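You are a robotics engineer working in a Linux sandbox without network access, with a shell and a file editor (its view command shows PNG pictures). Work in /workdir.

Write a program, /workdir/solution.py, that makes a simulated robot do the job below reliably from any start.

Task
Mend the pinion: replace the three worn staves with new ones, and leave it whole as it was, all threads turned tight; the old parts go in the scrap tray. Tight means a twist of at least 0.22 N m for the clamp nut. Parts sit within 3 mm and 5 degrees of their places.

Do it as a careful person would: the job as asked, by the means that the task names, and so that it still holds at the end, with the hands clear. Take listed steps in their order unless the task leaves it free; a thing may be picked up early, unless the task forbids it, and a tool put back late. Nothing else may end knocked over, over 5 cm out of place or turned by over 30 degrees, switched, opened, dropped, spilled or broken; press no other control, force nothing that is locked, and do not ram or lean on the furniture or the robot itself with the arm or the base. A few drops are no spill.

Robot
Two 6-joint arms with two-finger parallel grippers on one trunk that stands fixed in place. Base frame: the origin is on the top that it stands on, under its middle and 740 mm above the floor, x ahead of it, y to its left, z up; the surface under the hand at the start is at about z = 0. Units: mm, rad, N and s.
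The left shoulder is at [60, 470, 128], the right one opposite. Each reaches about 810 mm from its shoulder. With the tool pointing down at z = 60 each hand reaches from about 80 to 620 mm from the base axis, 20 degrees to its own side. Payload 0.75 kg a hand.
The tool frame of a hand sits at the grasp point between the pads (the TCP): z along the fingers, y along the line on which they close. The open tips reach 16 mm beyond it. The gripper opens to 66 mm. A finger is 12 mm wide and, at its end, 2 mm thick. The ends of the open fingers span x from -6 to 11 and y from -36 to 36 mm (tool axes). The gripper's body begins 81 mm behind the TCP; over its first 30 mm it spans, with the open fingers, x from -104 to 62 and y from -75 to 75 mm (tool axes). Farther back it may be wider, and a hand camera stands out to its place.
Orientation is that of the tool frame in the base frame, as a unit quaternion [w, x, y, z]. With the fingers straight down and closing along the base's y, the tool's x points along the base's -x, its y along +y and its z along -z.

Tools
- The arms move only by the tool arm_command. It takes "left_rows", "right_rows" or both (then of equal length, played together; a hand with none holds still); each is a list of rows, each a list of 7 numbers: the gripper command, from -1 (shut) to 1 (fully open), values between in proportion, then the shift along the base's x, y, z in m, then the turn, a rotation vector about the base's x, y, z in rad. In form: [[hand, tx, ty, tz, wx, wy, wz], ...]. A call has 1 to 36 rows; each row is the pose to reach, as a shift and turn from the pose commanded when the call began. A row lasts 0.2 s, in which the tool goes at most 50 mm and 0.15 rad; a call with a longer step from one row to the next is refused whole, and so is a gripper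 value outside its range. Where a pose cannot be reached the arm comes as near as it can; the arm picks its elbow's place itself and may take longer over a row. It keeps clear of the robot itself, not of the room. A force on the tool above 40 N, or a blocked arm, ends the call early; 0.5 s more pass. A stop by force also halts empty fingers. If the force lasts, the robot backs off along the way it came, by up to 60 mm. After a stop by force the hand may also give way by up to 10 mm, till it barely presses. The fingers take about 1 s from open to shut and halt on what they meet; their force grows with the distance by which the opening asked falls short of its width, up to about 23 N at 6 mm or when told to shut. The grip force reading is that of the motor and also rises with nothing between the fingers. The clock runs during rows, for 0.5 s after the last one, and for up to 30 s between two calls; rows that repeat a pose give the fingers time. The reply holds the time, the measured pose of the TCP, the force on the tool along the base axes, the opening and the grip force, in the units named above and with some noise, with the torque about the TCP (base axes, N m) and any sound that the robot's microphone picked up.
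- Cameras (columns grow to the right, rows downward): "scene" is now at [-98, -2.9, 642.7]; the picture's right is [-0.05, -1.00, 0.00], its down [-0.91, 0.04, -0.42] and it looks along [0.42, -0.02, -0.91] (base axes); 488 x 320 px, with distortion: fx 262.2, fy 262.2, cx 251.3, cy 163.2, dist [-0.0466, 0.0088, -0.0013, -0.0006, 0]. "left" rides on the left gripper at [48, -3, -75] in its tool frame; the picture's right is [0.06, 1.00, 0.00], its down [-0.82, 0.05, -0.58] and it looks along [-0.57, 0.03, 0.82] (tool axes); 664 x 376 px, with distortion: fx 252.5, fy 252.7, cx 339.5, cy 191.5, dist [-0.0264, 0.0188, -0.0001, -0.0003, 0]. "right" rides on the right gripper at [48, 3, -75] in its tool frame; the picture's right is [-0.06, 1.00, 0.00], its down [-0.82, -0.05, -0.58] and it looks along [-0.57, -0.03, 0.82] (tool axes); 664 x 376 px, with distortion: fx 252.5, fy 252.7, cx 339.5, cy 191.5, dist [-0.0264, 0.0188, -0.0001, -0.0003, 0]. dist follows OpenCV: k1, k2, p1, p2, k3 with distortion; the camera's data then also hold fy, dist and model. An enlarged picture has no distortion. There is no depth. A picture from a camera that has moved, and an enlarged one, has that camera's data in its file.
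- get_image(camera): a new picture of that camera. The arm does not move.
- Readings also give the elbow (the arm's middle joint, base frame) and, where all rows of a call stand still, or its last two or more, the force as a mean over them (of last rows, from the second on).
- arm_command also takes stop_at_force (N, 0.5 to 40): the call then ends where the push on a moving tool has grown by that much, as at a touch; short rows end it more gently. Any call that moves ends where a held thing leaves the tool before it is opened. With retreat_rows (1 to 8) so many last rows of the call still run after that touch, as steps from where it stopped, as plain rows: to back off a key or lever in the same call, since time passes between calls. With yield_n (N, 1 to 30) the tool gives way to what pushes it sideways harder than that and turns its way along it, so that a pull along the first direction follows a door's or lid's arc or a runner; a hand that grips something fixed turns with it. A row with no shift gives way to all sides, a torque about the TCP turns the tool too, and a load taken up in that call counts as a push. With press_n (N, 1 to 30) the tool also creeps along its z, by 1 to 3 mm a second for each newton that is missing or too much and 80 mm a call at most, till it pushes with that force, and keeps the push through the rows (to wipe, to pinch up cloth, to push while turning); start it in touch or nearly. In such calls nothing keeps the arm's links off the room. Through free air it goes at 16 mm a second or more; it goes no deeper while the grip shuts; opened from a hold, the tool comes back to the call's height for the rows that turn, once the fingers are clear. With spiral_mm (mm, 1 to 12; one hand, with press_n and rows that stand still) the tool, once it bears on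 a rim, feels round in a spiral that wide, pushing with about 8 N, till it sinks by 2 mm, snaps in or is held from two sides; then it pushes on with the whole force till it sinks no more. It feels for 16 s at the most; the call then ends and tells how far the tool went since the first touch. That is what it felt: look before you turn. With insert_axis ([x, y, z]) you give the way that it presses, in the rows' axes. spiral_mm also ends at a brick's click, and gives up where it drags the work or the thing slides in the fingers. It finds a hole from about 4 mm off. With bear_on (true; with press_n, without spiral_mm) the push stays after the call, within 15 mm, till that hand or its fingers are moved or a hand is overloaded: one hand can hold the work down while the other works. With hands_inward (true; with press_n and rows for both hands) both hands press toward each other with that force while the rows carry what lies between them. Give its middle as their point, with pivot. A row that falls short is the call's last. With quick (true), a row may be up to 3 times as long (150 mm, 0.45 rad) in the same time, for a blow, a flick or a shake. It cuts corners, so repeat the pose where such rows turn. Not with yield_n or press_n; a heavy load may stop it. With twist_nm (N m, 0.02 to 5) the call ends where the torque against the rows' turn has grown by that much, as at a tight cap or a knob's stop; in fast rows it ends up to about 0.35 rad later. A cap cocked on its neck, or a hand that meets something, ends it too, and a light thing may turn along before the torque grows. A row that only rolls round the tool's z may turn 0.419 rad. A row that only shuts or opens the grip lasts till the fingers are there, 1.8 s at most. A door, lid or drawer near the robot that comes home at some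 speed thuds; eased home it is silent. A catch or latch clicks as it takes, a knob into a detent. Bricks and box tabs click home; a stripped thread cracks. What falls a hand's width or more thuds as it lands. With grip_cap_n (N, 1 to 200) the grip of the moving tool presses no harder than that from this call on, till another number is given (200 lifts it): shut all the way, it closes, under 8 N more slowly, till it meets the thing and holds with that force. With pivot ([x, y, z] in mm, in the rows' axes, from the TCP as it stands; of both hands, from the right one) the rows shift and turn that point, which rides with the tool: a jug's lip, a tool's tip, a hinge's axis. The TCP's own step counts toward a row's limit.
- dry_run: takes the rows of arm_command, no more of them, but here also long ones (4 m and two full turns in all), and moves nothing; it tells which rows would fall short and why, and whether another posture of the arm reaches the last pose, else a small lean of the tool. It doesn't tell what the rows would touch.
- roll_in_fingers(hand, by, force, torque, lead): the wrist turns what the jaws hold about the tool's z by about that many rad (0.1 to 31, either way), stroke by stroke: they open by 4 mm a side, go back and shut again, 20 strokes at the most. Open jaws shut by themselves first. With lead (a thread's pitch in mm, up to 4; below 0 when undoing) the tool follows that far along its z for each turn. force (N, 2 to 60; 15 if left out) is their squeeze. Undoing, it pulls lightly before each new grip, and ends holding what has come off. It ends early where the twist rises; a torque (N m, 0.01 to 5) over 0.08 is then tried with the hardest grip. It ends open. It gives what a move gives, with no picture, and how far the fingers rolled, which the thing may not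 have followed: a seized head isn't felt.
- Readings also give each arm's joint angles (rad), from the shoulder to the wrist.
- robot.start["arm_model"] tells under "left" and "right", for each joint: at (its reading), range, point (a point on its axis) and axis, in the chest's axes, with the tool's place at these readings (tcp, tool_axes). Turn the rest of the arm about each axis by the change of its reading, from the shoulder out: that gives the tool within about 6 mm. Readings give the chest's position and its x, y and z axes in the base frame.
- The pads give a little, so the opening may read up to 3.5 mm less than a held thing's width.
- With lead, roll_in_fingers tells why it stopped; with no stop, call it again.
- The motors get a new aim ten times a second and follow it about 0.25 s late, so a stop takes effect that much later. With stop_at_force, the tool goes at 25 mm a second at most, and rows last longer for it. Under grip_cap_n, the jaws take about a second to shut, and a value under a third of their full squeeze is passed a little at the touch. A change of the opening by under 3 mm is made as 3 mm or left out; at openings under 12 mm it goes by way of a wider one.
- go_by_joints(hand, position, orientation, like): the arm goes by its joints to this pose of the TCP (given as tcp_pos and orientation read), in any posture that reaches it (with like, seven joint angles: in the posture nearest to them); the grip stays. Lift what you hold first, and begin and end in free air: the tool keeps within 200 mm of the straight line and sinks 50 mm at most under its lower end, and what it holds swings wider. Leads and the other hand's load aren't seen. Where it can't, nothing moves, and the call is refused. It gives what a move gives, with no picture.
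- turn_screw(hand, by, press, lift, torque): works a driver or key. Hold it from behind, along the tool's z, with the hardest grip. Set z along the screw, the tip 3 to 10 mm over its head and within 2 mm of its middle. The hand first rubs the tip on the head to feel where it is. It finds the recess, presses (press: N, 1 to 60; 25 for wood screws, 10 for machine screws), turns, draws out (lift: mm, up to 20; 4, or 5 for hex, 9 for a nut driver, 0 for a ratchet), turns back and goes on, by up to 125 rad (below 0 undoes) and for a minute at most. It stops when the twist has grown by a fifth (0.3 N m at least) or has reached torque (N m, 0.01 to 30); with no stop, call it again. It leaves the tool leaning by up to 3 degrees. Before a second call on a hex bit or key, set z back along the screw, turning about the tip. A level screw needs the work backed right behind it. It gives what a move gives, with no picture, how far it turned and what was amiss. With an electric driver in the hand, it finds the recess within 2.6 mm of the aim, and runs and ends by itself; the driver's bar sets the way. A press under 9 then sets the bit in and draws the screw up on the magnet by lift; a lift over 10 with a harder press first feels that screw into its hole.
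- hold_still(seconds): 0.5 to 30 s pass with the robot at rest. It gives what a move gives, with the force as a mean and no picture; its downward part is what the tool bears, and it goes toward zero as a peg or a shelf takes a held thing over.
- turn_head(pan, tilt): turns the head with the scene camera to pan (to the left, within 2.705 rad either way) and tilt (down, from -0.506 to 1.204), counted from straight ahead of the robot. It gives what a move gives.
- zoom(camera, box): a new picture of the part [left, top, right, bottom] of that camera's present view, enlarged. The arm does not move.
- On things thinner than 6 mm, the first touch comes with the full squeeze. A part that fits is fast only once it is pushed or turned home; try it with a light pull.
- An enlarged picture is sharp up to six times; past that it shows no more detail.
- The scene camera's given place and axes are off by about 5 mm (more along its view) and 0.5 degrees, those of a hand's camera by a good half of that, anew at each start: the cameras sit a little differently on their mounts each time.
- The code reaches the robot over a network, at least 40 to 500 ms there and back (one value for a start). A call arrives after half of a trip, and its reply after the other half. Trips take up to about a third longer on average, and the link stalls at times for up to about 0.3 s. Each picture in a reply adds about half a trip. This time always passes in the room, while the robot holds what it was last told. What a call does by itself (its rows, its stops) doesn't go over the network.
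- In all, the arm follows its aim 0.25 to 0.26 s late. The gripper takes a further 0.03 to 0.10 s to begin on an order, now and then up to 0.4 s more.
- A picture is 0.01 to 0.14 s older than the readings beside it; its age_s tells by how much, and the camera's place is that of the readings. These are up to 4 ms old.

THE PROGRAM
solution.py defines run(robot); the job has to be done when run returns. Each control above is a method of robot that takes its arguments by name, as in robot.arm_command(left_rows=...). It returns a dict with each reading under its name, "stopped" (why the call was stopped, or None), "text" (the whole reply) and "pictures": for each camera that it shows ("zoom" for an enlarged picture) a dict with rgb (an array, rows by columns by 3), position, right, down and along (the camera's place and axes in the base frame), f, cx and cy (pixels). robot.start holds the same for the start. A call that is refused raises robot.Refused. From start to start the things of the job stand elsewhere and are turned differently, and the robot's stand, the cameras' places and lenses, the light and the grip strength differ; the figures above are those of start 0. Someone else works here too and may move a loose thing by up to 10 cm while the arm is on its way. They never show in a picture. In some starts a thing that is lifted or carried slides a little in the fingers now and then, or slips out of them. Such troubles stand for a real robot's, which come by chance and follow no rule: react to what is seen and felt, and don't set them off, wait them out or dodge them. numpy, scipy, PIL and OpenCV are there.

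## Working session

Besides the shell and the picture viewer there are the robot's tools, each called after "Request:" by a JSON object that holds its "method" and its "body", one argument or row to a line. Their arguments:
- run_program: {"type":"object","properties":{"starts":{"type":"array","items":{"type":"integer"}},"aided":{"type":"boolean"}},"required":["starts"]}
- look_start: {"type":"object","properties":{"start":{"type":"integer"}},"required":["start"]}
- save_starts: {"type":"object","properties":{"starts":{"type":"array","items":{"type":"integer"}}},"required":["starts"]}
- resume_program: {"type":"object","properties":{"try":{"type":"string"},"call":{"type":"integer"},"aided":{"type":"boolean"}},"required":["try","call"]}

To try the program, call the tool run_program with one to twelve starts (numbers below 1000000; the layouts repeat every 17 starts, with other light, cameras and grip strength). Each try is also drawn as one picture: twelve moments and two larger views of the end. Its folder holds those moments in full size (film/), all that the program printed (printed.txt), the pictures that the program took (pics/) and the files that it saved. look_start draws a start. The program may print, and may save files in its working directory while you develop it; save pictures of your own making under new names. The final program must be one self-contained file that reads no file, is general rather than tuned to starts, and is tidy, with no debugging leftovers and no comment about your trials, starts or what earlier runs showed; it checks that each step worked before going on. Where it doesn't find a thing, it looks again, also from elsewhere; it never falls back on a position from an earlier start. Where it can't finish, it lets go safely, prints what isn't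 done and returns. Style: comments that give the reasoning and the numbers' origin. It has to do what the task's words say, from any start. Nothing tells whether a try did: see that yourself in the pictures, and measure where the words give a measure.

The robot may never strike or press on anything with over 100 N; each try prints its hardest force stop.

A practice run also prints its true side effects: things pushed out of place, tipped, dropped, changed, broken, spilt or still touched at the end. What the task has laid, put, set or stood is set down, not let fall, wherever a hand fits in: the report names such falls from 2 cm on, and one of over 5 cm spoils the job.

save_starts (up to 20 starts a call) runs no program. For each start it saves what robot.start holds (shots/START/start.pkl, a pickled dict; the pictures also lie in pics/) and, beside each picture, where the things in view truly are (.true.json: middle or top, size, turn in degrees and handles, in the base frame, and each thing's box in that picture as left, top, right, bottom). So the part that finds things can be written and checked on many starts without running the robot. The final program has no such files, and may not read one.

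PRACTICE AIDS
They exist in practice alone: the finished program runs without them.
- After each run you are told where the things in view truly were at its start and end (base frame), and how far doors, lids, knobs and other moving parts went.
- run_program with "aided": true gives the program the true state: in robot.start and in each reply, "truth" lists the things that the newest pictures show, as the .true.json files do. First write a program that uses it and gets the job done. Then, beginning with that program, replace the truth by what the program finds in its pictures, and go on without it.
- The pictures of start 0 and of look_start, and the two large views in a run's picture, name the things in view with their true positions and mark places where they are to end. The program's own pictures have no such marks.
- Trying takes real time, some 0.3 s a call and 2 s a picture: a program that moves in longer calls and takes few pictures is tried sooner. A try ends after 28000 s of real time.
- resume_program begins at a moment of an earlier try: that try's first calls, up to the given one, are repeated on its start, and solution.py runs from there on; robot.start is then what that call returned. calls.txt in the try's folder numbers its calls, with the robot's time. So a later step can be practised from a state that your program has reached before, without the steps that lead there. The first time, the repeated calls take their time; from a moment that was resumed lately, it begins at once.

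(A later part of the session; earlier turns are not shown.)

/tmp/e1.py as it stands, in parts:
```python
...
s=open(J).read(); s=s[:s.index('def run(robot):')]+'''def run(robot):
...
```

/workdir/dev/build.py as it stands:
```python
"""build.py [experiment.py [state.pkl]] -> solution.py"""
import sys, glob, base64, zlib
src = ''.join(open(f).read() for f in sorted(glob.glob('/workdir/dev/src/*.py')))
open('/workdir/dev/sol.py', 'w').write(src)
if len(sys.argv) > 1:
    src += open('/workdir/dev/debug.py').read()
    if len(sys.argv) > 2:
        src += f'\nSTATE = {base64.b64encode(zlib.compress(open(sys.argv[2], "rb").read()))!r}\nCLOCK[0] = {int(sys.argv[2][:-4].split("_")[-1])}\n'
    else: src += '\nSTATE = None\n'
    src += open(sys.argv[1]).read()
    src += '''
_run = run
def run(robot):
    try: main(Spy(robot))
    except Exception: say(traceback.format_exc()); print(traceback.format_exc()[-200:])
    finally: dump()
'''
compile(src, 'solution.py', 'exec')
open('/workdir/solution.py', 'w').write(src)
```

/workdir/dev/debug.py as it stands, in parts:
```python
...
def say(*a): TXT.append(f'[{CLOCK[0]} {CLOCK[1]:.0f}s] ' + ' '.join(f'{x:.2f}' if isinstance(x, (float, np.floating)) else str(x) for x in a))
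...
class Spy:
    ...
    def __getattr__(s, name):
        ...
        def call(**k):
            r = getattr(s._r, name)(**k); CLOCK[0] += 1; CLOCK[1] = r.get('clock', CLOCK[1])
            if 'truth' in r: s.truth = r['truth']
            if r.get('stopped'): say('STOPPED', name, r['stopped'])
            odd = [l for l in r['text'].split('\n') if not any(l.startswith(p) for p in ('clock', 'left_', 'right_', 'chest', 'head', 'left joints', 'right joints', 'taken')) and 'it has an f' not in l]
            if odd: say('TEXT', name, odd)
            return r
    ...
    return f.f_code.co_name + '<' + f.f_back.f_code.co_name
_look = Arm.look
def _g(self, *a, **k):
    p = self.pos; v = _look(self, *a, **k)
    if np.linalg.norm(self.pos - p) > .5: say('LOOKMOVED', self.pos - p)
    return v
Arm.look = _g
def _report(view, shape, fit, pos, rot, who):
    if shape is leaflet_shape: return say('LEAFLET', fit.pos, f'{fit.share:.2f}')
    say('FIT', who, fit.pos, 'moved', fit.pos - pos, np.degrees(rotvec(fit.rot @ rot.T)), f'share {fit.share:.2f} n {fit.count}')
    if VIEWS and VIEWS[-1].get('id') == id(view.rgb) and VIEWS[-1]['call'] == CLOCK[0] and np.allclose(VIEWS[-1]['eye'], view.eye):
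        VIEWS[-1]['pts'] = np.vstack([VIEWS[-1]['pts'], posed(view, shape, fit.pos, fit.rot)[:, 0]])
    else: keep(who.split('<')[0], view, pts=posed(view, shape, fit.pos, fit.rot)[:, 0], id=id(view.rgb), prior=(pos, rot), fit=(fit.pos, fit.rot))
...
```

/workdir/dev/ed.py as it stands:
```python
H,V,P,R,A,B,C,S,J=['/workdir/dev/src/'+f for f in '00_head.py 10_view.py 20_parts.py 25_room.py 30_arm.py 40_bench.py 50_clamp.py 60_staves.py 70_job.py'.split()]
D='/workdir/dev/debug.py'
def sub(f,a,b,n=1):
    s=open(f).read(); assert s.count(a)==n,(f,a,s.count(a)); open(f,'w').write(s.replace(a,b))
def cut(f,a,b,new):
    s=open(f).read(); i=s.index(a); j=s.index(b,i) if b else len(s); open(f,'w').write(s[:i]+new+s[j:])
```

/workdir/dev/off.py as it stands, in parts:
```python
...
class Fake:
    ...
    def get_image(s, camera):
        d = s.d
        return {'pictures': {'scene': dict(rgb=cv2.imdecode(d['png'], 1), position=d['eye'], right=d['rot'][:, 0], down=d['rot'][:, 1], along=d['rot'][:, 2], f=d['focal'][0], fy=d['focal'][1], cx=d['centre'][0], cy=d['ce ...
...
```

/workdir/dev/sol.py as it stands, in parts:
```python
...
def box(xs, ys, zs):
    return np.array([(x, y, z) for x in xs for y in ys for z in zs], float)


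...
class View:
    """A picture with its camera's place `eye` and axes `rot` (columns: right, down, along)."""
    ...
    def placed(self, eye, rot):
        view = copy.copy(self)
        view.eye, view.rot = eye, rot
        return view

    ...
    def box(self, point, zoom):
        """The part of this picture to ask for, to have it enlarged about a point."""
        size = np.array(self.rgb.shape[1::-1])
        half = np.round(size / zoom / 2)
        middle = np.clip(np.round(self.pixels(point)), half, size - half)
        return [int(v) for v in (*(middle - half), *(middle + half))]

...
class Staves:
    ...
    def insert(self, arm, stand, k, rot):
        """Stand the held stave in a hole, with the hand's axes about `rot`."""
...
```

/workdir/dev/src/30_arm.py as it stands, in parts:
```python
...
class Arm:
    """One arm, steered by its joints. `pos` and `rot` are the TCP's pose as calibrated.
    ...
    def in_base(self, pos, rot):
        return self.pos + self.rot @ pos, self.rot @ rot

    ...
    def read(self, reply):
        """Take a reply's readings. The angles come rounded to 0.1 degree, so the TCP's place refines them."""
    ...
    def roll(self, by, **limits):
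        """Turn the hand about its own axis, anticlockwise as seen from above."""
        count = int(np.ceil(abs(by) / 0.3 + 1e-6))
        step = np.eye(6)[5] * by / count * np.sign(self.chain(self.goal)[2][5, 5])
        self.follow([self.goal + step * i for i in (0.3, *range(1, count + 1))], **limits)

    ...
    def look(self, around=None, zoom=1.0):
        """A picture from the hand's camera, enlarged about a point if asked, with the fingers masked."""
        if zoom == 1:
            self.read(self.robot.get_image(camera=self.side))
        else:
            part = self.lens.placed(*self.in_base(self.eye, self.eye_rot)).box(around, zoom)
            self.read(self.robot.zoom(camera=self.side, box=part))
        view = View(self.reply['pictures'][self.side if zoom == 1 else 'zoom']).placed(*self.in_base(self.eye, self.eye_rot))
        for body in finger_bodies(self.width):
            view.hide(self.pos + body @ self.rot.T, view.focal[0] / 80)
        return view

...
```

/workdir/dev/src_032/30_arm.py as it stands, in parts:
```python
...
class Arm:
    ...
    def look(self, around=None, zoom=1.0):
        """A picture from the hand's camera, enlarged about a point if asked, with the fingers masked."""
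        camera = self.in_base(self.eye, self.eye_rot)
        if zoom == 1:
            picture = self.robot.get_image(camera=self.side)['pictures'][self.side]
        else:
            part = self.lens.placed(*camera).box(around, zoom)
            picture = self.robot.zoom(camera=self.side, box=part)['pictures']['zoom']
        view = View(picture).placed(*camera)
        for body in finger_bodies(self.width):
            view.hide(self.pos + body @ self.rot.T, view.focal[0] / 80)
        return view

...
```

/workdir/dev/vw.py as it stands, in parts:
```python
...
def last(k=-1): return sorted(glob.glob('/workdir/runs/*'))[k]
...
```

```bash
cd /workdir; cat dev/src/50_clamp.py dev/src/70_job.py
```

```text
# ---------------------------------------------------------------------------------------------------------------
# The nut and the top disc

# A way to hold a part: the point gripped and the hand's possible bearings, both in the part's frame; where that point
# then lies in the tool frame; the opening to come with, and the one read with the part.
Hold = namedtuple('Hold', 'point sides at opening width')
BY_TIPS = Hold(17 * Z, (-np.pi / 2, np.pi / 2), np.array([0.7, 0, 4]), WIDEST, 53.0)
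BY_TIPS_LYING = BY_TIPS._replace(point=15 * Z, at=np.array([PAD_X, 0, 12]))     # they lie only 7 mm over the bench
BY_WINGS = [Hold(np.array([x, 0, 18]), (0, np.pi), np.array([PAD_X, 0, 11]), 16.0, 3.3) for x in (-20, 20)]
BY_HUB = Hold(28 * Z, np.arange(24) * np.pi / 12, PADS, WIDEST, 41.2)
NUT_LOOSE_Z = 162.0                     # where the nut's base rests on the stud before the thread takes
# The grip on the wings' tips slips at 0.3 N m, and creeps even under less. So on its thread the nut is turned by the
# fingers standing as a fork astride its cone: they meet the wings' faces 0.95 rad from crosswise.
FORK, FORK_PLAY = 34.0, 0.95
FORK_OVER = np.array([0.7, 0.0, 25.0])              # the nut's base in the tool frame then
STROKE = 1.9                            # the wrist turns this far either side of its middle bearing
TIGHT = 0.45                            # N m; twice what is asked, as the wrist's friction blurs readings by 0.1


def next_from(begin, angle, way):
    """The first bearing from `begin` on, going that way round, which equals `angle` but for half turns."""
    return begin + way * ((way * (angle - begin)) % np.pi)


class Clamp:
    """Takes the nut and the top disc off and puts them back, with the arm that is nearer."""

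    def __init__(self, bench):
        self.bench = bench
        self.arm = bench.nearest(bench.centre)
        self.side = bench.facing(self.arm, bench.centre)        # strokes of the wrist lie evenly about this bearing
        self.nut = bench.centre + NUT_Z * Z         # where each was last seen or put
        self.disc = bench.centre + DISC_Z * Z
        self.wings = self.nut_home = self.disc_home = None

    # Finding

    def on_pinion(self, place):
        return gap(place, self.bench.centre) < 15 and place[2] > SEAT_Z

    def see_nut(self, place, distance=130, reach=22):
        """The nut's Fit if it is near that place: upright, cocked, or lying on its rim and the tips of its wings."""
        if gap(place, self.arm.shoulder) > REACH:
            return None
        view, fits = self.bench.look_down(self.arm, place + 12 * Z, self.bench.facing(self.arm, place), distance, 2), []
        for tilt, doubt in ((0.0, 0.01), (0.0, 0.15), (2.13, 0.1)):
            fits.append(locate(view, about(nut_shape, 12 * Z), place + 12 * Z, turn(tilt * X), [3, 3, 3, doubt, doubt, 0.1],
                               reach, np.radians(np.arange(0, 360 if tilt else 180, 10))))
            if fits[0].share > 0.6:
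                break
        fit = max(fits, key=lambda fit: fit.count)
        if fit.share > SEEN:
            self.nut, self.wings, fit.pos = fit.pos - 12 * Z, yaw_of(fit.rot), fit.pos - 12 * fit.rot[:, 2]
            self.bench.note('nut', self.nut)
            return fit

    def find_nut(self):
        bench = self.bench
        for place in bench.likely_places('nut', self.nut, bench.changes, block(34, 34, 25), 50, 10):
            if fit := self.see_nut(place):
                return fit
        # The overviews tell nothing of the top disc, of the bench close round the pinion, or of the tray.
        for place in [bench.centre + (DISC_Z + DISC_THICK) * Z, *ring(bench.centre, 115, 6),
                      at_height(bench.things['tray'].mean(0), TRAY_FLOOR_Z)]:
            if self.see_nut(place, 260, 70) and (fit := self.see_nut(self.nut)):
                return fit
        raise Trouble('the nut was not found')

    def see_disc(self, place):
        """The top disc's Fit if it is near that place, with x toward its blind hole."""
        if gap(place, self.arm.shoulder) > REACH:
            return None
        for side in self.bench.facing(self.arm, place) + np.array([0, 0.8, -0.8]):
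            view = self.bench.look_down(self.arm, place + DISC_THICK * Z, side, 190)
            fit = locate(view, bare_disc_shape, place, LEVEL, [3, 3, 4, 0.05, 0.05, 0.1], 25,
                         np.radians(np.arange(0, 90, 5)))
            if fit.share < SEEN:
                return None
            if len(blind := blind_holes(view, fit.pos, fit.rot)) == 1:
                self.disc, fit.rot = fit.pos, fit.rot @ turn(blind[0] * np.pi / 4 * Z)
                self.bench.note('disc', fit.pos, fit.rot)
                return fit
        raise Trouble("the top disc's way round could not be told")

    def find_disc(self):
        """It may also have dropped onto the pinion, and stuck on the tenons or the arbor."""
        for places in (self.bench.likely_places('disc', self.disc, Plan.dark_spots, holes_stamp, 68, DISC_THICK),
                       [self.bench.centre + (DISC_Z + rise) * Z for rise in (5, 20, 35)]):
            for place in places:
                if fit := self.see_disc(place):
                    return fit
        raise Trouble('the top disc was not found')

    # Gripping

    def come_down(self, pos, rot, opening=WIDEST):
        self.arm.opening = opening
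        self.arm.travel(pos + 30 * way_out(rot), rot, CLEAR_Z)
        self.arm.place(pos + 28 * way_out(rot), rot)
        self.arm.lower(pos, rot)

    def pick_up(self, name, fit, holds, sides=()):
        """Take a part by the first hold that has room, in line with it if possible, and near to these bearings."""
        arm, sides = self.arm, np.array([self.bench.facing(self.arm, fit.pos), *sides])
        points = self.bench.obstacles(name, 'pinion' if fit.pos[2] > DISC_Z - 10 else None)
        for hold in holds:
            leaning = [(lean, fit.rot @ hand_axes(side, lean)) for side in hold.sides for lean in np.arange(-25, 26) * 0.1]
            grips = [(12 * abs(lean) + 0.5 * np.abs(wrap(yaw_of(rot) - sides)).max(),
                      with_point_at(fit.pos + fit.rot @ hold.point, rot, hold.at))
                     for lean, rot in leaning if tilt_of(-rot[:, 2]) < SLANT + 0.05]
            if grip := arm.best_of(grips, Room(points, hold.opening, hold.width), 8):
                self.come_down(*grip, hold.opening)
                arm.seize(fit.pos, fit.rot, hold.width)
                del self.bench.things[name]
                arm.lift(20, 2.5)
                return
        raise Trouble(f'the hand finds no room at the {name}')

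    def take_nut(self, fit):
        self.pick_up('nut', fit, [BY_TIPS_LYING] if tilt_of(fit.rot[:, 2]) > 1 else [BY_TIPS, *BY_WINGS])

    def take_disc(self, fit):
        """The turn that it needs to go home is shared out between the hand's bearings here and over the pinion."""
        self.pick_up('disc', fit, [BY_HUB], [self.side + yaw_of(fit.rot) - yaw_of(self.disc_home[1])])
        if self.on_pinion(fit.pos):
            self.arm.lift(CLEAR_Z - self.arm.pos[2], 5)

    def in_line(self, hold):
        """Whether the hand has its part by this hold, and straight enough to put it on the pinion."""
        arm = self.arm
        return abs(arm.width - hold.width) < 3 and tilt_of(-arm.held[1][:, 2]) < 0.08 and arm.mishaps < 2

    # The thread. A `way` of 1 undoes the nut, one of -1 does it up.

    def stand_fork(self, way):
        """Stand the fingers across the wings, with 0.55 rad of the play left; gives the angle of the stroke."""
        arm = self.arm
        side = next_from(self.side - way * (STROKE + 0.1), self.wings + way * (FORK_PLAY - 0.55), way)
        pos, rot = with_point_at(self.nut, hand_axes(side), FORK_OVER)
        if np.linalg.norm(arm.pos - pos) > 10:
            self.come_down(pos, rot)
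        else:
            arm.roll(side - self.side - wrap(yaw_of(arm.target()[1]) - self.side))
            if np.linalg.norm(arm.pos - pos) > 1.8:
                arm.place(pos, rot, 1.2)
        arm.fingers(FORK)
        return self.side + way * STROKE - side

    def end_stroke(self, stroke):
        """Open the fork, and reckon where its stroke has left the nut."""
        turned = stroke - np.sign(stroke) * 0.55
        self.wings, self.nut = self.wings + turned, self.nut + turned / (2 * np.pi) * PITCH * Z
        self.arm.fingers(WIDEST)

    def spin(self, way, height):
        """Run the nut along its thread till it has passed that height. The limit on the twist is only a guard."""
        while way * (height - self.nut[2]) > 0:
            stroke = self.stand_fork(way)
            self.arm.roll(stroke, twist_nm=TIGHT if way < 0 else 2 * TIGHT)
            self.end_stroke(stroke)

    def grip_nut(self, begin, way):
        """Grip the wings' tips, at the hand's first bearing from `begin` on that suits them; gives that bearing."""
        side = next_from(begin, self.wings + np.pi / 2, way)
        self.come_down(*with_point_at(self.nut + BY_TIPS.point, hand_axes(side), BY_TIPS.at))
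        self.arm.seize(self.nut, turn(self.wings * Z), BY_TIPS.width)
        return side

    def comes_along(self, side, way):
        """Turn the held nut to the stroke's end and pull with some 12 N; if its thread holds, let go of it."""
        arm = self.arm
        arm.twist(self.side + way * STROKE - side, self.nut)
        before = arm.pos[2]
        arm.lift(5.5 + arm.lag()[2], 2.0)
        if arm.pos[2] - before > 3:
            return True
        arm.lift(arm.lag()[2], 2.0)
        arm.fingers(WIDEST)
        return False

    def nut_off(self):
        """Bring the nut to a free place on the bench, from the stud or from wherever else it is."""
        arm, bench = self.arm, self.bench
        if not arm.held and self.on_pinion(self.find_nut().pos):
            self.nut_home = self.nut_home or self.nut[2]
            self.spin(1, self.nut_home + 8)         # the thread ends some 10 mm up
        spots = bench.free_spots(arm, 35, [ring(spot, 95) for spot in bench.free_spots(arm, DISC_R)[:1]])
        for _ in range(8):
            if arm.held:
                self.nut = bench.set_down(arm, spots)
                bench.note('nut', self.nut)
                return
            if not self.on_pinion((fit := self.find_nut()).pos):
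                self.take_nut(fit)
            elif self.comes_along(self.grip_nut(self.side - STROKE, 1), 1):
                arm.lift(25)
        raise Trouble('the nut does not come off')

    def onto_stud(self):
        """Set the held nut on the stud and press lightly; gives the hand's bearing."""
        arm, side = self.arm, self.side + np.pi - STROKE
        stud, rot = self.disc_home[0] - DISC_Z * Z, hand_axes(side)
        arm.travel(*arm.holding_at(stud + (STUD_Z + 22) * Z, rot), LOADED_Z)
        arm.see_held(arm.look(arm.pos - 10 * Z, 2.0), nut_shape)
        arm.place(*arm.holding_at(stud + (STUD_Z + 8) * Z, rot), 0.7, arm.held[0], 6)
        self.nut = stud + NUT_LOOSE_Z * Z
        arm.glide(*arm.holding_at(self.nut - 3 * Z, rot), 2)
        arm.jiggle(1.0)                 # the stud's tip centres the nut
        return side

    def nut_on(self):
        """Start the nut on the stud, and run it down to within a turn and a half of its seat."""
        arm = self.arm
        if not arm.held and not self.on_pinion((fit := self.find_nut()).pos):
            self.take_nut(fit)
        if arm.held and not self.in_line(BY_TIPS):
            self.nut_off()
            raise Mishap('the nut had to be set down for a better grip')
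        if arm.held or self.nut[2] > self.nut_home + 8:
            if self.comes_along(self.onto_stud() if arm.held else self.grip_nut(self.side + STROKE, -1), -1):
                raise Mishap('the thread did not take')
            self.find_nut()
        self.spin(-1, self.nut_home + 2.5)

    def tighten(self):
        arm = self.arm
        self.find_nut()
        for _ in range(8):
            stroke = self.stand_fork(-1)
            # The first steps only take up the play, so they tell the wrist's own friction.
            friction, twist, turned = np.mean([arm.creep(-0.06) for _ in range(4)]), 0.0, -0.24
            while turned > stroke:
                step = -0.08 if twist < 0.17 else -0.025        # on its seat the twist grows by up to 9 N m a rad
                twist, turned = arm.creep(step) - friction, turned + step
                if twist > TIGHT:
                    arm.roll(0.4)
                    arm.fingers(WIDEST)
                    if self.find_nut().pos[2] > self.nut_home + 2.5:
                        raise Trouble('the nut is tight before it is home')
                    return
            self.end_stroke(turned)
        raise Trouble('the nut does not get tight')

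    # The disc

    def disc_off(self):
        """Bring the top disc to a free place on the bench."""
        arm, bench = self.arm, self.bench
        spots = bench.free_spots(arm, DISC_R)
        if not arm.held:
            fit = self.find_disc()
            self.disc_home = self.disc_home or (fit.pos, turn(yaw_of(fit.rot) * Z))
            self.take_disc(fit)
        self.disc = bench.set_down(arm, spots)
        bench.note('disc', self.disc)

    def disc_on(self):
        arm, (home, axes) = self.arm, self.disc_home

        def over(height):
            return with_point_at(home + height * Z, axes @ arm.held[1].T, arm.held[0])
        if not arm.held:
            self.take_disc(self.find_disc())
        if not self.in_line(BY_HUB) or abs(wrap(yaw_of(over(0)[1]) - self.side)) > STROKE:
            self.disc_off()
            raise Mishap('the top disc had to be set down for a better grip')
        arm.travel(*arm.within_reach(*over(STUD_Z + 22 - DISC_Z)), LOADED_Z)
        self.disc = home
        arm.see_held(arm.look(), bare_disc_shape)
        # The square hole has 6 mm of room about the stud, so the disc is lined up once more just above the arbor.
        arm.place(*over(STUD_Z + 10 - DISC_Z), 1.5, arm.held[0])
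        arm.place(*over(44), 0.7, arm.held[0], 6)
        # First the arbor's taper and then the tenons' chamfers lead it, each over some 2.5 mm sideways.
        for height in (28, 14, 4, -4):
            arm.glide(*over(height), 2.5)
            if arm.lag()[2] > 3.5 - min(height, 0):
                arm.jiggle()
            if arm.lag()[2] > 4.5 - min(height, 0):
                raise Mishap('the top disc does not go down')
        arm.ease()
        arm.fingers(WIDEST)
        arm.lift(40)
        fit = self.see_disc(home)
        if not fit or abs(fit.pos[2] - home[2]) > 2.5 or np.linalg.norm(rotvec(fit.rot @ axes.T)) > 0.05:
            raise Mishap('the top disc does not sit as it did')


# ---------------------------------------------------------------------------------------------------------------
# The job

def come_clear(arm):
    """After a mishap: keep what is still held, else open the fingers, and rise out of the work."""
    arm.mishaps += 1
    for _ in range(3):
        with suppress(Mishap, arm.robot.Refused):
            arm.wait(1.0)               # time for the fingers to shut, and for what has fallen to come to rest
            if not arm.held or arm.empty():
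                arm.fingers(min(max(arm.width + 8, STAVE_OPENING), WIDEST))
            pos, rot = arm.target()
            arm.glide(*arm.within_reach(pos + np.clip(CARRY_Z - pos[2], 0, 30) * Z, rot), 5)
            return


def attempt(bench, step, *details):
    """Do a step. Each begins from what it finds, so that it can be begun again after a mishap."""
    for left in reversed(range(10)):
        try:
            return step(*details)
        except (Trouble, bench.robot.Refused) as trouble:
            if bench.out:
                come_clear(bench.out)
            if not left or type(trouble) is Trouble:
                raise


def mend(bench):
    """Does the job, and before each step yields what is undone if that step fails."""
    yield 'nothing is done'
    attempt(bench, bench.survey)
    clamp, staves = Clamp(bench), Staves(bench)
    yield 'the nut is not off'
    attempt(bench, clamp.nut_off)
    yield 'the top disc is not off'
    attempt(bench, clamp.disc_off)
    yield 'the worn staves are not all in the tray'
    attempt(bench, staves.find_worn)
    for _ in range(3):
        attempt(bench, staves.scrap)
    yield 'the new staves are not all in'
    for count in (6, 7, 8):
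        attempt(bench, staves.renew, count)
    yield 'the top disc is not back'
    attempt(bench, clamp.disc_on)
    yield 'the nut is not back on'
    attempt(bench, clamp.nut_on)
    yield 'the nut is not tight'
    attempt(bench, clamp.tighten)


def run(robot):
    bench, undone = Bench(robot), None
    try:
        for undone in mend(bench):
            pass
        print('The pinion is mended.')
    except (Trouble, robot.Refused) as trouble:
        print(f'Not finished: {undone}, nor what comes after it ({trouble}).')
    try:
        attempt(bench, bench.let_go)
    except (Trouble, robot.Refused) as trouble:
        print(f'The hands could not be taken clear ({trouble}).')
```

```bash
cd /workdir; cat dev/src/60_staves.py
```

```text
# ---------------------------------------------------------------------------------------------------------------
# The staves

STAVE_HOLD = 79.0                       # the pads' height above its lower tip; any lower and they meet its neighbours
STAVE_WIDTH, STAVE_OPENING = 18.4, 26.0             # the opening as read with a stave, and that to get round one
HOVER = 25.0                            # a stave is lined up this far above its seat
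STANDING = [3, 3, 2, 0.01, 0.01, 0.001]             # the doubt about a stave that stands in a hole,
FALLEN = [4, 4, 5, 0.15, 0.15, 0.15]                # and about one that has left the fingers
STEEPEST = -1.15                        # a stave gripped with more lean than this can't be stood in the rack


def stave_grip(foot, axes, side, lean):
    """The hand's pose on a stave that has this lower tip and these axes; `side` and `lean` count in the stave's."""
    return with_point_at(foot + STAVE_HOLD * axes[:, 2], axes @ hand_axes(side, lean), PADS)


def lean_on(axis):
    """The hand's lean on a stave whose axis points that way in the tool frame."""
    return np.arctan2(-axis[0], -axis[2])


def hide_posts(view, posts, pos, rot):
    for foot, radius, low, high in posts:
        view.hide(pos + np.vstack([ring(at_height(foot, z), radius + 1, 12) for z in (low, high)]) @ rot.T)


def stave_like(view, place):
    """From 0 to 1 for each pixel: less red than the bench, neither dark nor the rack's dull green, and narrow."""
    logs, clear = np.log(view.soft), view.clear > 0.5
    redness = logs[..., 0] - logs[..., 1]
    red, green, blue = (logs - np.median(logs[clear & (redness > np.median(redness[clear]))], 0)).transpose(2, 0, 1)
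    # Against the bench a new stave has 0.13 to 0.45 more green than red, and a worn one 0.3; the rack is dimmer.
    like = np.clip((green - red - 0.08) / 0.1, 0, 1) * (red > np.where(1.6 * green - 0.6 * blue - red > 0.18, -0.05, -0.6))
    spot = cv2.getStructuringElement(cv2.MORPH_ELLIPSE, (int(40 * view.scale(place)),) * 2)
    return cv2.morphologyEx(cv2.GaussianBlur(like.astype(np.float32), (0, 0), 1), cv2.MORPH_TOPHAT, spot)


def loose_stave(views, place):
    """The Fit, about its middle, of a stave that lies any way within 100 mm of the place; None if there is none."""
    votes = [cv2.GaussianBlur((2.5 * stave_like(view, place) - 1.5) * view.clear, (0, 0), 4) for view in views]

    def support(points):
        """1 for each view that has a stave's colour there, -1.5 for each that has another."""
        return sum(sample(vote, view.pixels(points)) for vote, view in zip(votes, views))
    steps, rises = np.arange(-100, 101, 4), (np.arange(300) + 0.5) / 300
    points = at_height(place, 0) + box(steps, steps, range(10, 110, 4))
    middles = points[np.argsort(-support(points))[:500]]
    axes = np.array([np.sqrt(1 - z * z) * heading(2.4 * i) + z * Z for i, z in enumerate(rises)])   # an even spiral
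    scores, fits = support(middles[:, None, None] + axes[:, None] * np.linspace(-46, 46, 9)[:, None]).mean(2), []
    while scores.max() > 1.1 and len(fits) < 12:
        i, j = np.unravel_index(scores.argmax(), scores.shape)
        # A shoulder is easily taken for a tip, so each line is tried at three places along it.
        fits += [Fit(views, middle_shape, middles[i] + slide * axes[j], upright(axes[j]).T, FALLEN, 6)
                 for slide in (-7, 0, 7)]
        scores[np.ix_(np.linalg.norm(middles - middles[i], axis=1) < 10, np.abs(axes @ axes[j]) > 0.98)] = 0
    return max((fit for fit in fits if fit.share > SEEN), key=lambda fit: fit.count, default=None)


class Stand:
    """Something with holes for staves. `filled` holds the numbers of those that are taken.

    In its own frame, `feet` are the places of the staves' lower tips, `edges` is its outline, `posts` are what else
    on it hides things, and `body` are points on its surface.
    """

    def __init__(self, name, feet, edges, posts, body):
        self.name, self.feet, self.edges, self.posts, self.body = name, feet, edges, posts, body
        self.filled = set(range(len(feet)))
        self.pos, self.rot = None, LEVEL

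    def empty(self):
        return [] if self.pos is None else sorted(set(range(len(self.feet))) - self.filled)

    def foot(self, k, fit=None):
        return (fit or self).pos + (fit or self).rot @ self.feet[k]

    def staves(self, without=None):
        return [post for k in self.filled - {without} for post in stave_posts(self.feet[k])]

    def points(self, without=None):
        if self.pos is None:
            return np.zeros((0, 3))
        return self.pos + np.vstack([self.body] + [post_points([post]) for post in self.staves(without)]) @ self.rot.T

    def shape(self, eye):
        edges = np.vstack([self.edges] + [stave_edges(foot, eye) if k in self.filled else
                                          arc_edge(foot + TENON_L * Z, HOLE_R - 0.1, -RED, 40)
                                          for k, foot in enumerate(self.feet)])
        return edges, in_shadow_of(self.posts + self.staves(), edges, eye)

    def see(self, view):
        fit = Fit([view], self.shape, self.pos, self.rot, [1.5, 1.5, 2, 0.01, 0.01, 0.02], 4)
        if fit.share < SEEN:
            raise Mishap(f'the {self.name} does not look as it should')
        return fit


def open_pinion(pos, rot):
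    """The lower disc on its plate, with the square arbor, its taper and the stud."""
    body = np.vstack([post_points([(ORIGIN, 5.0, 150.0, STUD_Z), (ORIGIN, DISC_R + 1, 0.0, SEAT_Z)]),
                      box((-11, 0, 11), (-11, 0, 11), range(143, 40, -8)), box((-8.5, 0, 8.5), (-8.5, 0, 8.5), [150])])
    stand = Stand('opened pinion', [hole_place(k) + FOOT_Z * Z for k in range(8)],
                  arc_edge(SEAT_Z * Z, DISC_R, RED, 160), [(ORIGIN, 14.0, 0.0, 150.0), (ORIGIN, 5.0, 0.0, STUD_Z)], body)
    stand.pos, stand.rot = pos, rot
    return stand


def stave_rack():
    edges = oblong_edges(RACK_BAR, RACK_TOP_Z, ANY)
    return Stand('rack', [slot * RACK_PITCH * X + (RACK_TOP_Z - TENON_L) * Z for slot in (-1, 0, 1)], edges, [],
                 edges[:, 0])


class Staves:
    """Carries the worn staves from the opened pinion to the tray, and new ones from the rack to the pinion."""

    def __init__(self, bench):
        self.bench = bench
        self.cage, self.rack = open_pinion(bench.centre, bench.axes), stave_rack()
        self.tray, self.sound, self.scrapped = None, None, 0        # its place and yaw; the holes with good staves
        self.carrier = None     # while a stave is under way, the arm that holds it or held it last

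    def find_worn(self):
        """The worn staves are the three greyest, by red over blue on their tops, which no shadow changes."""
        centre = self.bench.centre
        arm = self.bench.nearest(centre)
        for side in self.bench.facing(arm, centre) + np.array([0, 1.0, -1.0]):
            view = self.bench.look_down(arm, centre + DISC_Z * Z, side, 190, 1.5)
            fit, warmth = self.cage.see(view), []
            for k in range(8):
                colours = view.colours(ring(self.cage.foot(k, fit) + (STAVE_L - TENON_L) * Z, 8))
                warmth.append(np.median(np.log(colours[:, 0] / colours[:, 2])) if len(colours) > 8 else np.nan)
            if np.isfinite(warmth).all() and np.argmax(np.diff(np.sort(warmth))) == 2:
                self.sound = set(np.argsort(warmth)[3:].tolist())
                return
        raise Trouble('three worn staves could not be told from the others')

    # Gripping

    def best_grip(self, arm, grips, *points):
        """The pinion and the rack count with the staves that they have now, so their points are given."""
        points = np.vstack([self.bench.obstacles('pinion', 'rack'), *points])
        return arm.best_of(grips, Room(points, STAVE_OPENING, 2 * STAVE_R))

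    def grip_in_cage(self, arm, k, leans=np.arange(-10, 7) * 0.05):
        """The fingers close along the ring, give or take 25 degrees, with the camera outside it."""
        foot = self.cage.foot(k)
        return self.best_grip(arm, [(abs(skew) + 2.5 * abs(lean),
                                     stave_grip(foot, LEVEL, bearing(foot - self.cage.pos) + skew, lean))
                                    for skew in np.arange(-4, 5) * 0.1 for lean in leans], self.cage.points(k))

    def grip_in_rack(self, arm, k, lean, changes=(0.0,)):
        """From any side, with that lean or at a cost with another."""
        foot = self.rack.foot(k)
        return self.best_grip(arm, [(0.5 * abs(skew) + 20 * abs(change),
                                     stave_grip(foot, LEVEL, self.bench.facing(arm, foot) + skew, lean + change))
                                    for skew in np.arange(-12, 13) * 0.25 for change in changes],
                              self.rack.points(k), self.cage.points())

    def take(self, arm, grip, foot, axes=LEVEL, doubt=STANDING):
        """Grip the stave that is at about that pose, and lift it clear."""
        if grip is None:
            raise Mishap(f'the {arm.side} hand finds no room at a stave')
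        pos, rot = grip
        arm.opening = STAVE_OPENING
        self.bench.use(arm).travel(pos + 35 * way_out(rot), rot, CLEAR_Z)
        fit = locate(arm.look(foot + 70 * axes[:, 2], 2), stave_shape, foot, axes, doubt, 8)
        if fit.share < SEEN:
            raise Mishap('the stave was not seen')
        pos = pos + fit.pos - foot + (fit.rot - axes)[:, 2] * STAVE_HOLD
        arm.place(pos + 32 * way_out(rot), rot, point=PADS)
        arm.lower(pos, rot)
        arm.seize(fit.pos, fit.rot, STAVE_WIDTH)
        self.carrier = arm

    def draw(self, arm, stand, k, grip):
        """Take a stave out of its hole."""
        self.take(arm, grip, stand.foot(k))
        stand.filled.discard(k)
        arm.lift(HOVER, 3)

    @staticmethod
    def see_held(arm, view):
        """Find how the stave lies in the hand, and mask it in the view."""
        arm.see_held(view, stave_shape)
        hide_posts(view, stave_posts(ORIGIN), *arm.in_base(*arm.held))

    # Putting down

    def insert(self, arm, stand, k, rot):
        """Stand the held stave in a hole, with the hand's axes about `rot`."""
        arm.travel(*arm.holding_at(stand.foot(k) + (HOVER + 10) * Z, rot), CARRY_Z)     # 10 in case it has slid
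        view, lean = arm.look(stand.foot(k) + 60 * Z, 1.7), lean_on(arm.held[1][:, 2])
        self.see_held(arm, view)
        if abs(lean_on(arm.held[1][:, 2]) - lean) > 0.1:
            raise Mishap('the stave has swivelled in the fingers, which calls for another approach')
        foot = stand.foot(k, stand.see(view))
        arm.place(*arm.holding_at(foot + (TENON_L + 7) * Z, rot), 0.7, arm.held[0], 6)
        for height in (3, -4):
            arm.glide(*arm.holding_at(foot + height * Z, rot), 2.5)
            if arm.lag()[2] > 3.5 - min(height, 0):
                arm.jiggle()
            if arm.lag()[2] > 4.5 - min(height, 0):
                raise Mishap(f'the stave does not go into its hole in the {stand.name}')
        arm.ease()
        arm.see_held(arm.look(foot + 60 * Z, 1.7), stave_shape)
        if np.linalg.norm(arm.in_base(*arm.held)[0] - foot) > 6:
            raise Mishap(f'the stave has missed its hole in the {stand.name}')
        arm.fingers(STAVE_OPENING)
        arm.lift(35, 5)
        fit = locate(arm.look(foot + 70 * Z, 2), stave_shape, foot, LEVEL, [3, 3, 4, 0.05, 0.05, 0.001], 6)
        if fit.share < SEEN or np.linalg.norm(fit.pos - foot) > 4.5:
            raise Mishap(f'the stave does not stand in its hole in the {stand.name}')
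        stand.filled.add(k)
        self.carrier = None

    def laying(self, arm, middle, side):
        """The poses that lay the held stave down along `side`, or None if the hand has no room for them.

        With the stave's tip on the floor the hand sinks in an arc about that, and the stave swivels between the pads
        until its middle is 10 mm from lying.
        """
        length, lean = np.linalg.norm(arm.held[0] - PADS), lean_on(arm.held[1][:, 2])
        tip, tilt = middle - heading(side) * 46 + 3 * Z, np.clip(-lean, 0.4, 1.45)
        poses = [with_point_at(tip + length * (np.cos(a) * Z + np.sin(a) * heading(side)), hand_axes(side, b), PADS)
                 for a, b in np.linspace((tilt, lean + tilt), (max(tilt, 1.22), 0.15), 5)]
        room = Room(self.bench.obstacles())
        return poses if all(arm.reaches(*pose) and room.at(*pose) > 15 for pose in poses) else None

    @staticmethod
    def lay(arm, poses):
        pos, rot = poses[0]
        arm.travel(pos + 45 * Z, rot, 200)
        for pose in poses:
            arm.glide(*pose, 5)
        arm.fingers(32)
        arm.lift(50)

    # A stave that has left the fingers

    def see_fallen(self, place):
        """Look round a place for a stave that is neither in a known hole nor in the tray."""
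        views = []
        for view in self.bench.look_round(at_height(place, 70 if gap(place, self.cage.pos) < DISC_R else 30)):
            for stand in (self.cage, self.rack):
                if stand.pos is not None:
                    hide_posts(view, stand.posts + stand.staves(), stand.pos, stand.rot)
            if self.tray:
                view.hide(self.tray[0] + box((-0.5, 0.5), (-0.5, 0.5), (0, 1)) * (*TRAY, TRAY_RIM_Z) @ turn(self.tray[1] * Z).T)
            views.append(view)
            # Only the pinion can hide a stave from three sides.
            if len(views) >= 3 and ((fit := loose_stave(views, place)) or gap(place, self.cage.pos) > 110):
                return fit
        return loose_stave(views, place) if len(views) == 2 else None

    def find_fallen(self):
        """The middle and the axis of the stave that is under way; None if it is nowhere to be seen."""
        bench = self.bench
        if self.rack.pos is None:       # or the staves in it might be taken for the fallen one
            self.find_rack()
            self.see_rack(bench.nearest(self.rack.pos))
        for place in bench.likely_places('stave', self.carrier.left_at, bench.changes, block(88, 18, 14), 65, 10):
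            if gap(bench.nearest(place).shoulder, place) < REACH and (fit := self.see_fallen(place)):
                return fit.pos, fit.rot[:, 2]
        return None

    def grip_fallen(self, arm, middle, axis, lean):
        """Near either end, with as little slant and as near to that lean as the things about it allow."""
        grips = []
        for up in (axis, -axis):
            for side in bearing(up) + np.arange(24) * np.pi / 12:
                for own in np.arange(-15, 4) * 0.1:
                    pos, rot = stave_grip(middle - STAVE_L / 2 * up, upright(up).T, side, own)
                    slant = tilt_of(-rot[:, 2])
                    # Close to the bench both fingertips must be level.
                    if slant < SLANT + 0.05 and up[2] > -0.3 and (pos[2] > 25 or abs(rot[2, 1]) < 0.1):
                        grips.append((slant + 2 * abs(own - lean), (pos, rot)))
        return self.best_grip(arm, grips, self.cage.points(), self.rack.points())

    def pick_up(self, arm, lean, middle, axis):
        """Take up a fallen stave, with this arm if it can. One that has dropped into a hole is left there."""
        for stand in (self.cage, self.rack):
            for k in stand.empty():
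                if abs(axis[2]) > 0.99 and np.linalg.norm(middle - stand.foot(k) - STAVE_L / 2 * Z) < 6:
                    stand.filled.add(k)
                    self.carrier = None
                    return
        for helper in sorted(self.bench.arms, key=lambda other: other is not arm):
            if grip := self.grip_fallen(helper, middle, axis, lean):
                up = axis * np.sign((grip[0] - middle) @ axis)
                self.take(helper, grip, middle - STAVE_L / 2 * up, upright(up).T, FALLEN)
                helper.lift(HOVER, 3)
                return
        raise Trouble('neither hand can get at a stave that has fallen')

    def hand_to(self, arm):
        """If the wrong hand has the stave, or has it badly, lay it on the bench for this arm to take anew."""
        if self.carrier is arm and lean_on(arm.held[1][:, 2]) > STEEPEST and arm.mishaps < 5:
            return
        for spot in self.bench.free_spots(arm, 55):
            side = self.bench.facing(arm, spot)
            if arm.reaches(spot + 40 * Z + 30 * heading(side), hand_axes(side, 0.55)):
                if poses := self.laying(self.carrier, spot, side) or self.laying(self.carrier, spot, side + np.pi):
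                    self.lay(self.bench.use(self.carrier), poses)
                    raise Mishap('the stave had to be laid down')
        raise Trouble('there is no place to pass a stave from hand to hand')

    # Out

    def see_tray(self, arm):
        """Check that the tray is where it was, and find its exact place."""
        place, yaw = self.tray
        side = self.bench.facing(arm, place)        # from this far, all four sides of it show beyond the fingers
        view = self.bench.look_down(arm, place + TRAY_RIM_Z * Z - 45 * heading(side), side, 380, height=CARRY_Z)
        if arm.held:
            self.see_held(arm, view)
        fit = locate(view, tray_shape, place, turn(yaw * Z), [4, 4, 2, 0.01, 0.01, 0.1], 15, np.radians([-5, 0, 5]))
        if fit.share < 0.75:            # two of its four sides can be met by chance
            self.tray = None
            raise Mishap('the tray is not where it was')
        self.tray = fit.pos, yaw_of(fit.rot)
        self.bench.note('tray', fit.pos, fit.rot)

    def into_tray(self, arm):
        """The poses for laying the held stave in the next of three lanes, which all run one way if they can."""
        (place, yaw), ways = self.tray, []
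        # The wrist leans toward the robot rather than toward whatever stands behind the tray.
        for quarter in sorted(range(4), key=lambda i: np.cos(yaw + i * np.pi / 2) + 0.6 * (i % 2)):
            across = 45 * heading(yaw) if quarter % 2 else 31 * heading(yaw + np.pi / 2)
            ways.append([self.laying(arm, place + lane * across + TRAY_FLOOR_Z * Z, yaw + quarter * np.pi / 2)
                         for lane in (-1, 1, 0)])
        lanes = min(ways, key=lambda lanes: lanes.count(None))
        if lanes.count(None) == 3:
            raise Trouble('the hand finds no room over the tray')
        return lanes[self.scrapped] or next(poses for poses in lanes if poses)

    def scrap(self):
        """Bring one more worn stave into the tray."""
        self.tray = self.tray or self.bench.find_oblong('tray')
        arm = self.bench.nearest(self.tray[0])
        if self.carrier and not self.carrier.held:
            if found := self.find_fallen():
                self.pick_up(arm, 0.0, *found)
            elif gap(self.carrier.left_at, self.tray[0]) < 170:     # let go by the tray and nowhere outside it
                self.carrier, self.scrapped = None, self.scrapped + 1
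                return
            else:
                raise Trouble('a worn stave has slipped from the fingers and was not found')
        if not self.carrier:
            k = min(self.cage.filled - self.sound)
            self.draw(arm, self.cage, k, self.grip_in_cage(arm, k))
        self.hand_to(arm)
        self.see_tray(arm)
        self.lay(arm, self.into_tray(arm))
        self.see_tray(arm)              # held to the last and let go inside it, the stave can be nowhere else
        self.carrier, self.scrapped = None, self.scrapped + 1

    # In

    def find_rack(self):
        """Its yaw is kept near the last one, so that its holes keep their numbers."""
        self.rack.pos, yaw = self.bench.find_oblong('rack')
        self.rack.rot = turn(wrap(yaw - yaw_of(self.rack.rot), np.pi) * Z) @ self.rack.rot

    def see_rack(self, arm):
        rack = self.rack
        side = self.bench.facing(arm, rack.pos)
        side += wrap(yaw_of(rack.rot) + np.pi / 2 - side, np.pi)        # its length across the picture
        view = self.bench.look_down(arm, rack.pos + 50 * Z - 20 * heading(side), side, 260, 1.5,
                                    CARRY_Z if arm.held else CLEAR_Z)
        if arm.held:
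            self.see_held(arm, view)
        fit = locate(view, rack.shape, rack.pos, rack.rot, [3, 3, 3, 0.01, 0.01, 0.1], 20, np.radians([-5, 0, 5]))
        if fit.share < 0.68:            # shifted by one hole, over half of it would still fit
            rack.pos = None
            raise Mishap('the rack is not where it was')
        rack.pos, rack.rot = fit.pos, fit.rot
        self.bench.note('rack', fit.pos, fit.rot)

    def renew(self, count):
        """Bring the number of staves in the pinion up to `count`."""
        if self.rack.pos is None:
            self.find_rack()
        arm, k = self.bench.nearest(self.rack.pos), min(self.cage.empty())
        if not (grip := self.grip_in_cage(arm, k)):
            raise Trouble(f'the {arm.side} hand finds no room at a hole')
        lean = lean_on(grip[1][2])
        if self.carrier and not self.carrier.held:
            if not (found := self.find_fallen()):
                raise Trouble('a new stave has slipped from the fingers and was not found')
            self.pick_up(arm, lean, *found)
            if len(self.cage.filled) == count:
                return
        if not self.carrier:
            self.see_rack(arm)
            slot = min(self.rack.filled)
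            self.draw(arm, self.rack, slot, self.grip_in_rack(arm, slot, lean, np.arange(-4, 5) * 0.05))
        self.hand_to(arm)
        lean = lean_on(arm.held[1][:, 2])
        if arm.mishaps < 3 and (grip := self.grip_in_cage(arm, k, lean + np.array([-0.04, 0, 0.04]))):
            self.insert(arm, self.cage, k, grip[1])
            return
        self.see_rack(arm)
        for slot in self.rack.empty():
            if grip := self.grip_in_rack(arm, slot, lean):
                self.insert(arm, self.rack, slot, grip[1])
                raise Mishap('the stave had to be stood in the rack for a better grip')
        raise Trouble('a new stave is held so that it can be stood nowhere')
```

```bash
cd /workdir; python3 - <<'E'
import sys; sys.path.insert(0,'dev')
from ed import *
sub(A,'''        if zoom == 1:
            self.read(self.robot.get_image(camera=self.side))
        else:
            part = self.lens.placed(*self.in_base(self.eye, self.eye_rot)).box(around, zoom)
            self.read(self.robot.zoom(camera=self.side, box=part))
        view = View(self.reply['pictures'][self.side if zoom == 1 else 'zoom']).placed(*self.in_base(self.eye, self.eye_rot))
''','''        camera = self.in_base(self.eye, self.eye_rot)
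        if zoom == 1:
            picture = self.robot.get_image(camera=self.side)['pictures'][self.side]
        else:
            part = self.lens.placed(*camera).box(around, zoom)
            picture = self.robot.zoom(camera=self.side, box=part)['pictures']['zoom']
        view = View(picture).placed(*camera)
''')
sub(D,'''_look = Arm.look
def _g(self, *a, **k):
    p = self.pos; v = _look(self, *a, **k)
    if np.linalg.norm(self.pos - p) > .5: say('LOOKMOVED', self.pos - p)
    return v
Arm.look = _g
''','''_look = Arm.look
def _pose(r, side): return np.array(r[side + '_tcp_pos']), Rotation.from_quat(np.roll(r[side + '_orientation'], -1)).as_matrix()
def _g(self, *a, **k):
    v = _look(self, *a, **k)
    p0, R0 = _pose(self.robot.start, self.side); p1, R1 = _pose(self.reply, self.side)
    if 'pictures' in self.robot.start and self.side in self.robot.start['pictures']:
        d = np.array(list(self.robot.last['pictures'].values())[0]['position']) - p1 - R1 @ R0.T @ (self.lens.eye - p0)
        if np.linalg.norm(d) > .8: say('LOOKMOVED', d)
    return v
Arm.look = _g
''')
sub(D,"CLOCK[1] = r.get('clock', CLOCK[1])","CLOCK[1] = r.get('clock', CLOCK[1]); s.last = r")
E
python3 dev/build.py dev/y10.py && echo ok
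```

```text
ok
```

Request:
{"method": "run_program", "body": {
  "starts": [0]
}}

```text
start 0: the program ran to its end; ended at 852 s after 306 calls; force stops 0; side effects: none; picture: runs/036_start0/film.png
truly, at the start (base frame, mm): pale stave middle [298.0, 333.0, 54.0], turned -94.0 degrees; pale stave middle [230.0, 75.0, 76.0], turned -90.0 degrees; pale stave middle [294.0, 273.0, 54.0], turned -94.0 degrees; pale stave middle [160.0, 75.0, 76.0], turned -90.0 degrees; pale stave middle [290.0, 213.0, 54.0], turned -94.0 degrees; pale stave middle [160.0, 5.0, 76.0], turned -90.0 degrees; top disc middle [195.0, 40.0, 133.0], turned -90.0 degrees; clamp nut middle [195.0, 40.0, 165.0], turned -90.0 degrees; worn stave middle [145.0, 40.0, 76.0], turned -90.0 degrees; scrap top [234.0, -188.0, 4.0], turned -118.0 degrees; stave rack middle [294.0, 273.0, 8.0], turned -94.0 degrees; lantern leaflet middle [459.0, -210.0, 133.0], turned -90.0 degrees; scrap tray middle [234.0, -188.0, 18.0], turned -118.0 degrees
truly, at the end (base frame, mm): pale stave middle [195.0, -10.0, 76.0], turned -90.0 degrees; pale stave middle [298.0, 333.0, 54.0], turned -94.0 degrees; pale stave middle [245.0, 40.0, 76.0], turned -90.0 degrees; pale stave middle [230.0, 75.0, 76.0], turned -90.0 degrees; pale stave middle [294.0, 273.0, 54.0], turned -94.0 degrees; pale stave middle [160.0, 75.0, 76.0], turned -90.0 degrees; pale stave middle [290.0, 213.0, 54.0], turned -94.0 degrees; pale stave middle [160.0, 5.0, 76.0], turned -90.0 degrees; top disc middle [116.0, 246.0, 19.0], turned -96.0 degrees; clamp nut middle [454.0, 243.0, 13.0], turned -91.0 degrees; worn stave middle [230.0, 5.0, 76.0], turned -90.0 degrees; worn stave middle [263.0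, -207.0, 14.0], turned 152.0 degrees; worn stave middle [145.0, 40.0, 76.0], turned -89.0 degrees; scrap top [234.0, -188.0, 4.0], turned -118.0 degrees; stave rack middle [294.0, 273.0, 8.0], turned -94.0 degrees; lantern leaflet middle [459.0, -210.0, 133.0], turned -90.0 degrees
Not finished: the worn staves are not all in the tray, nor what comes after it (a worn stave has slipped from the fingers and was not found).
```

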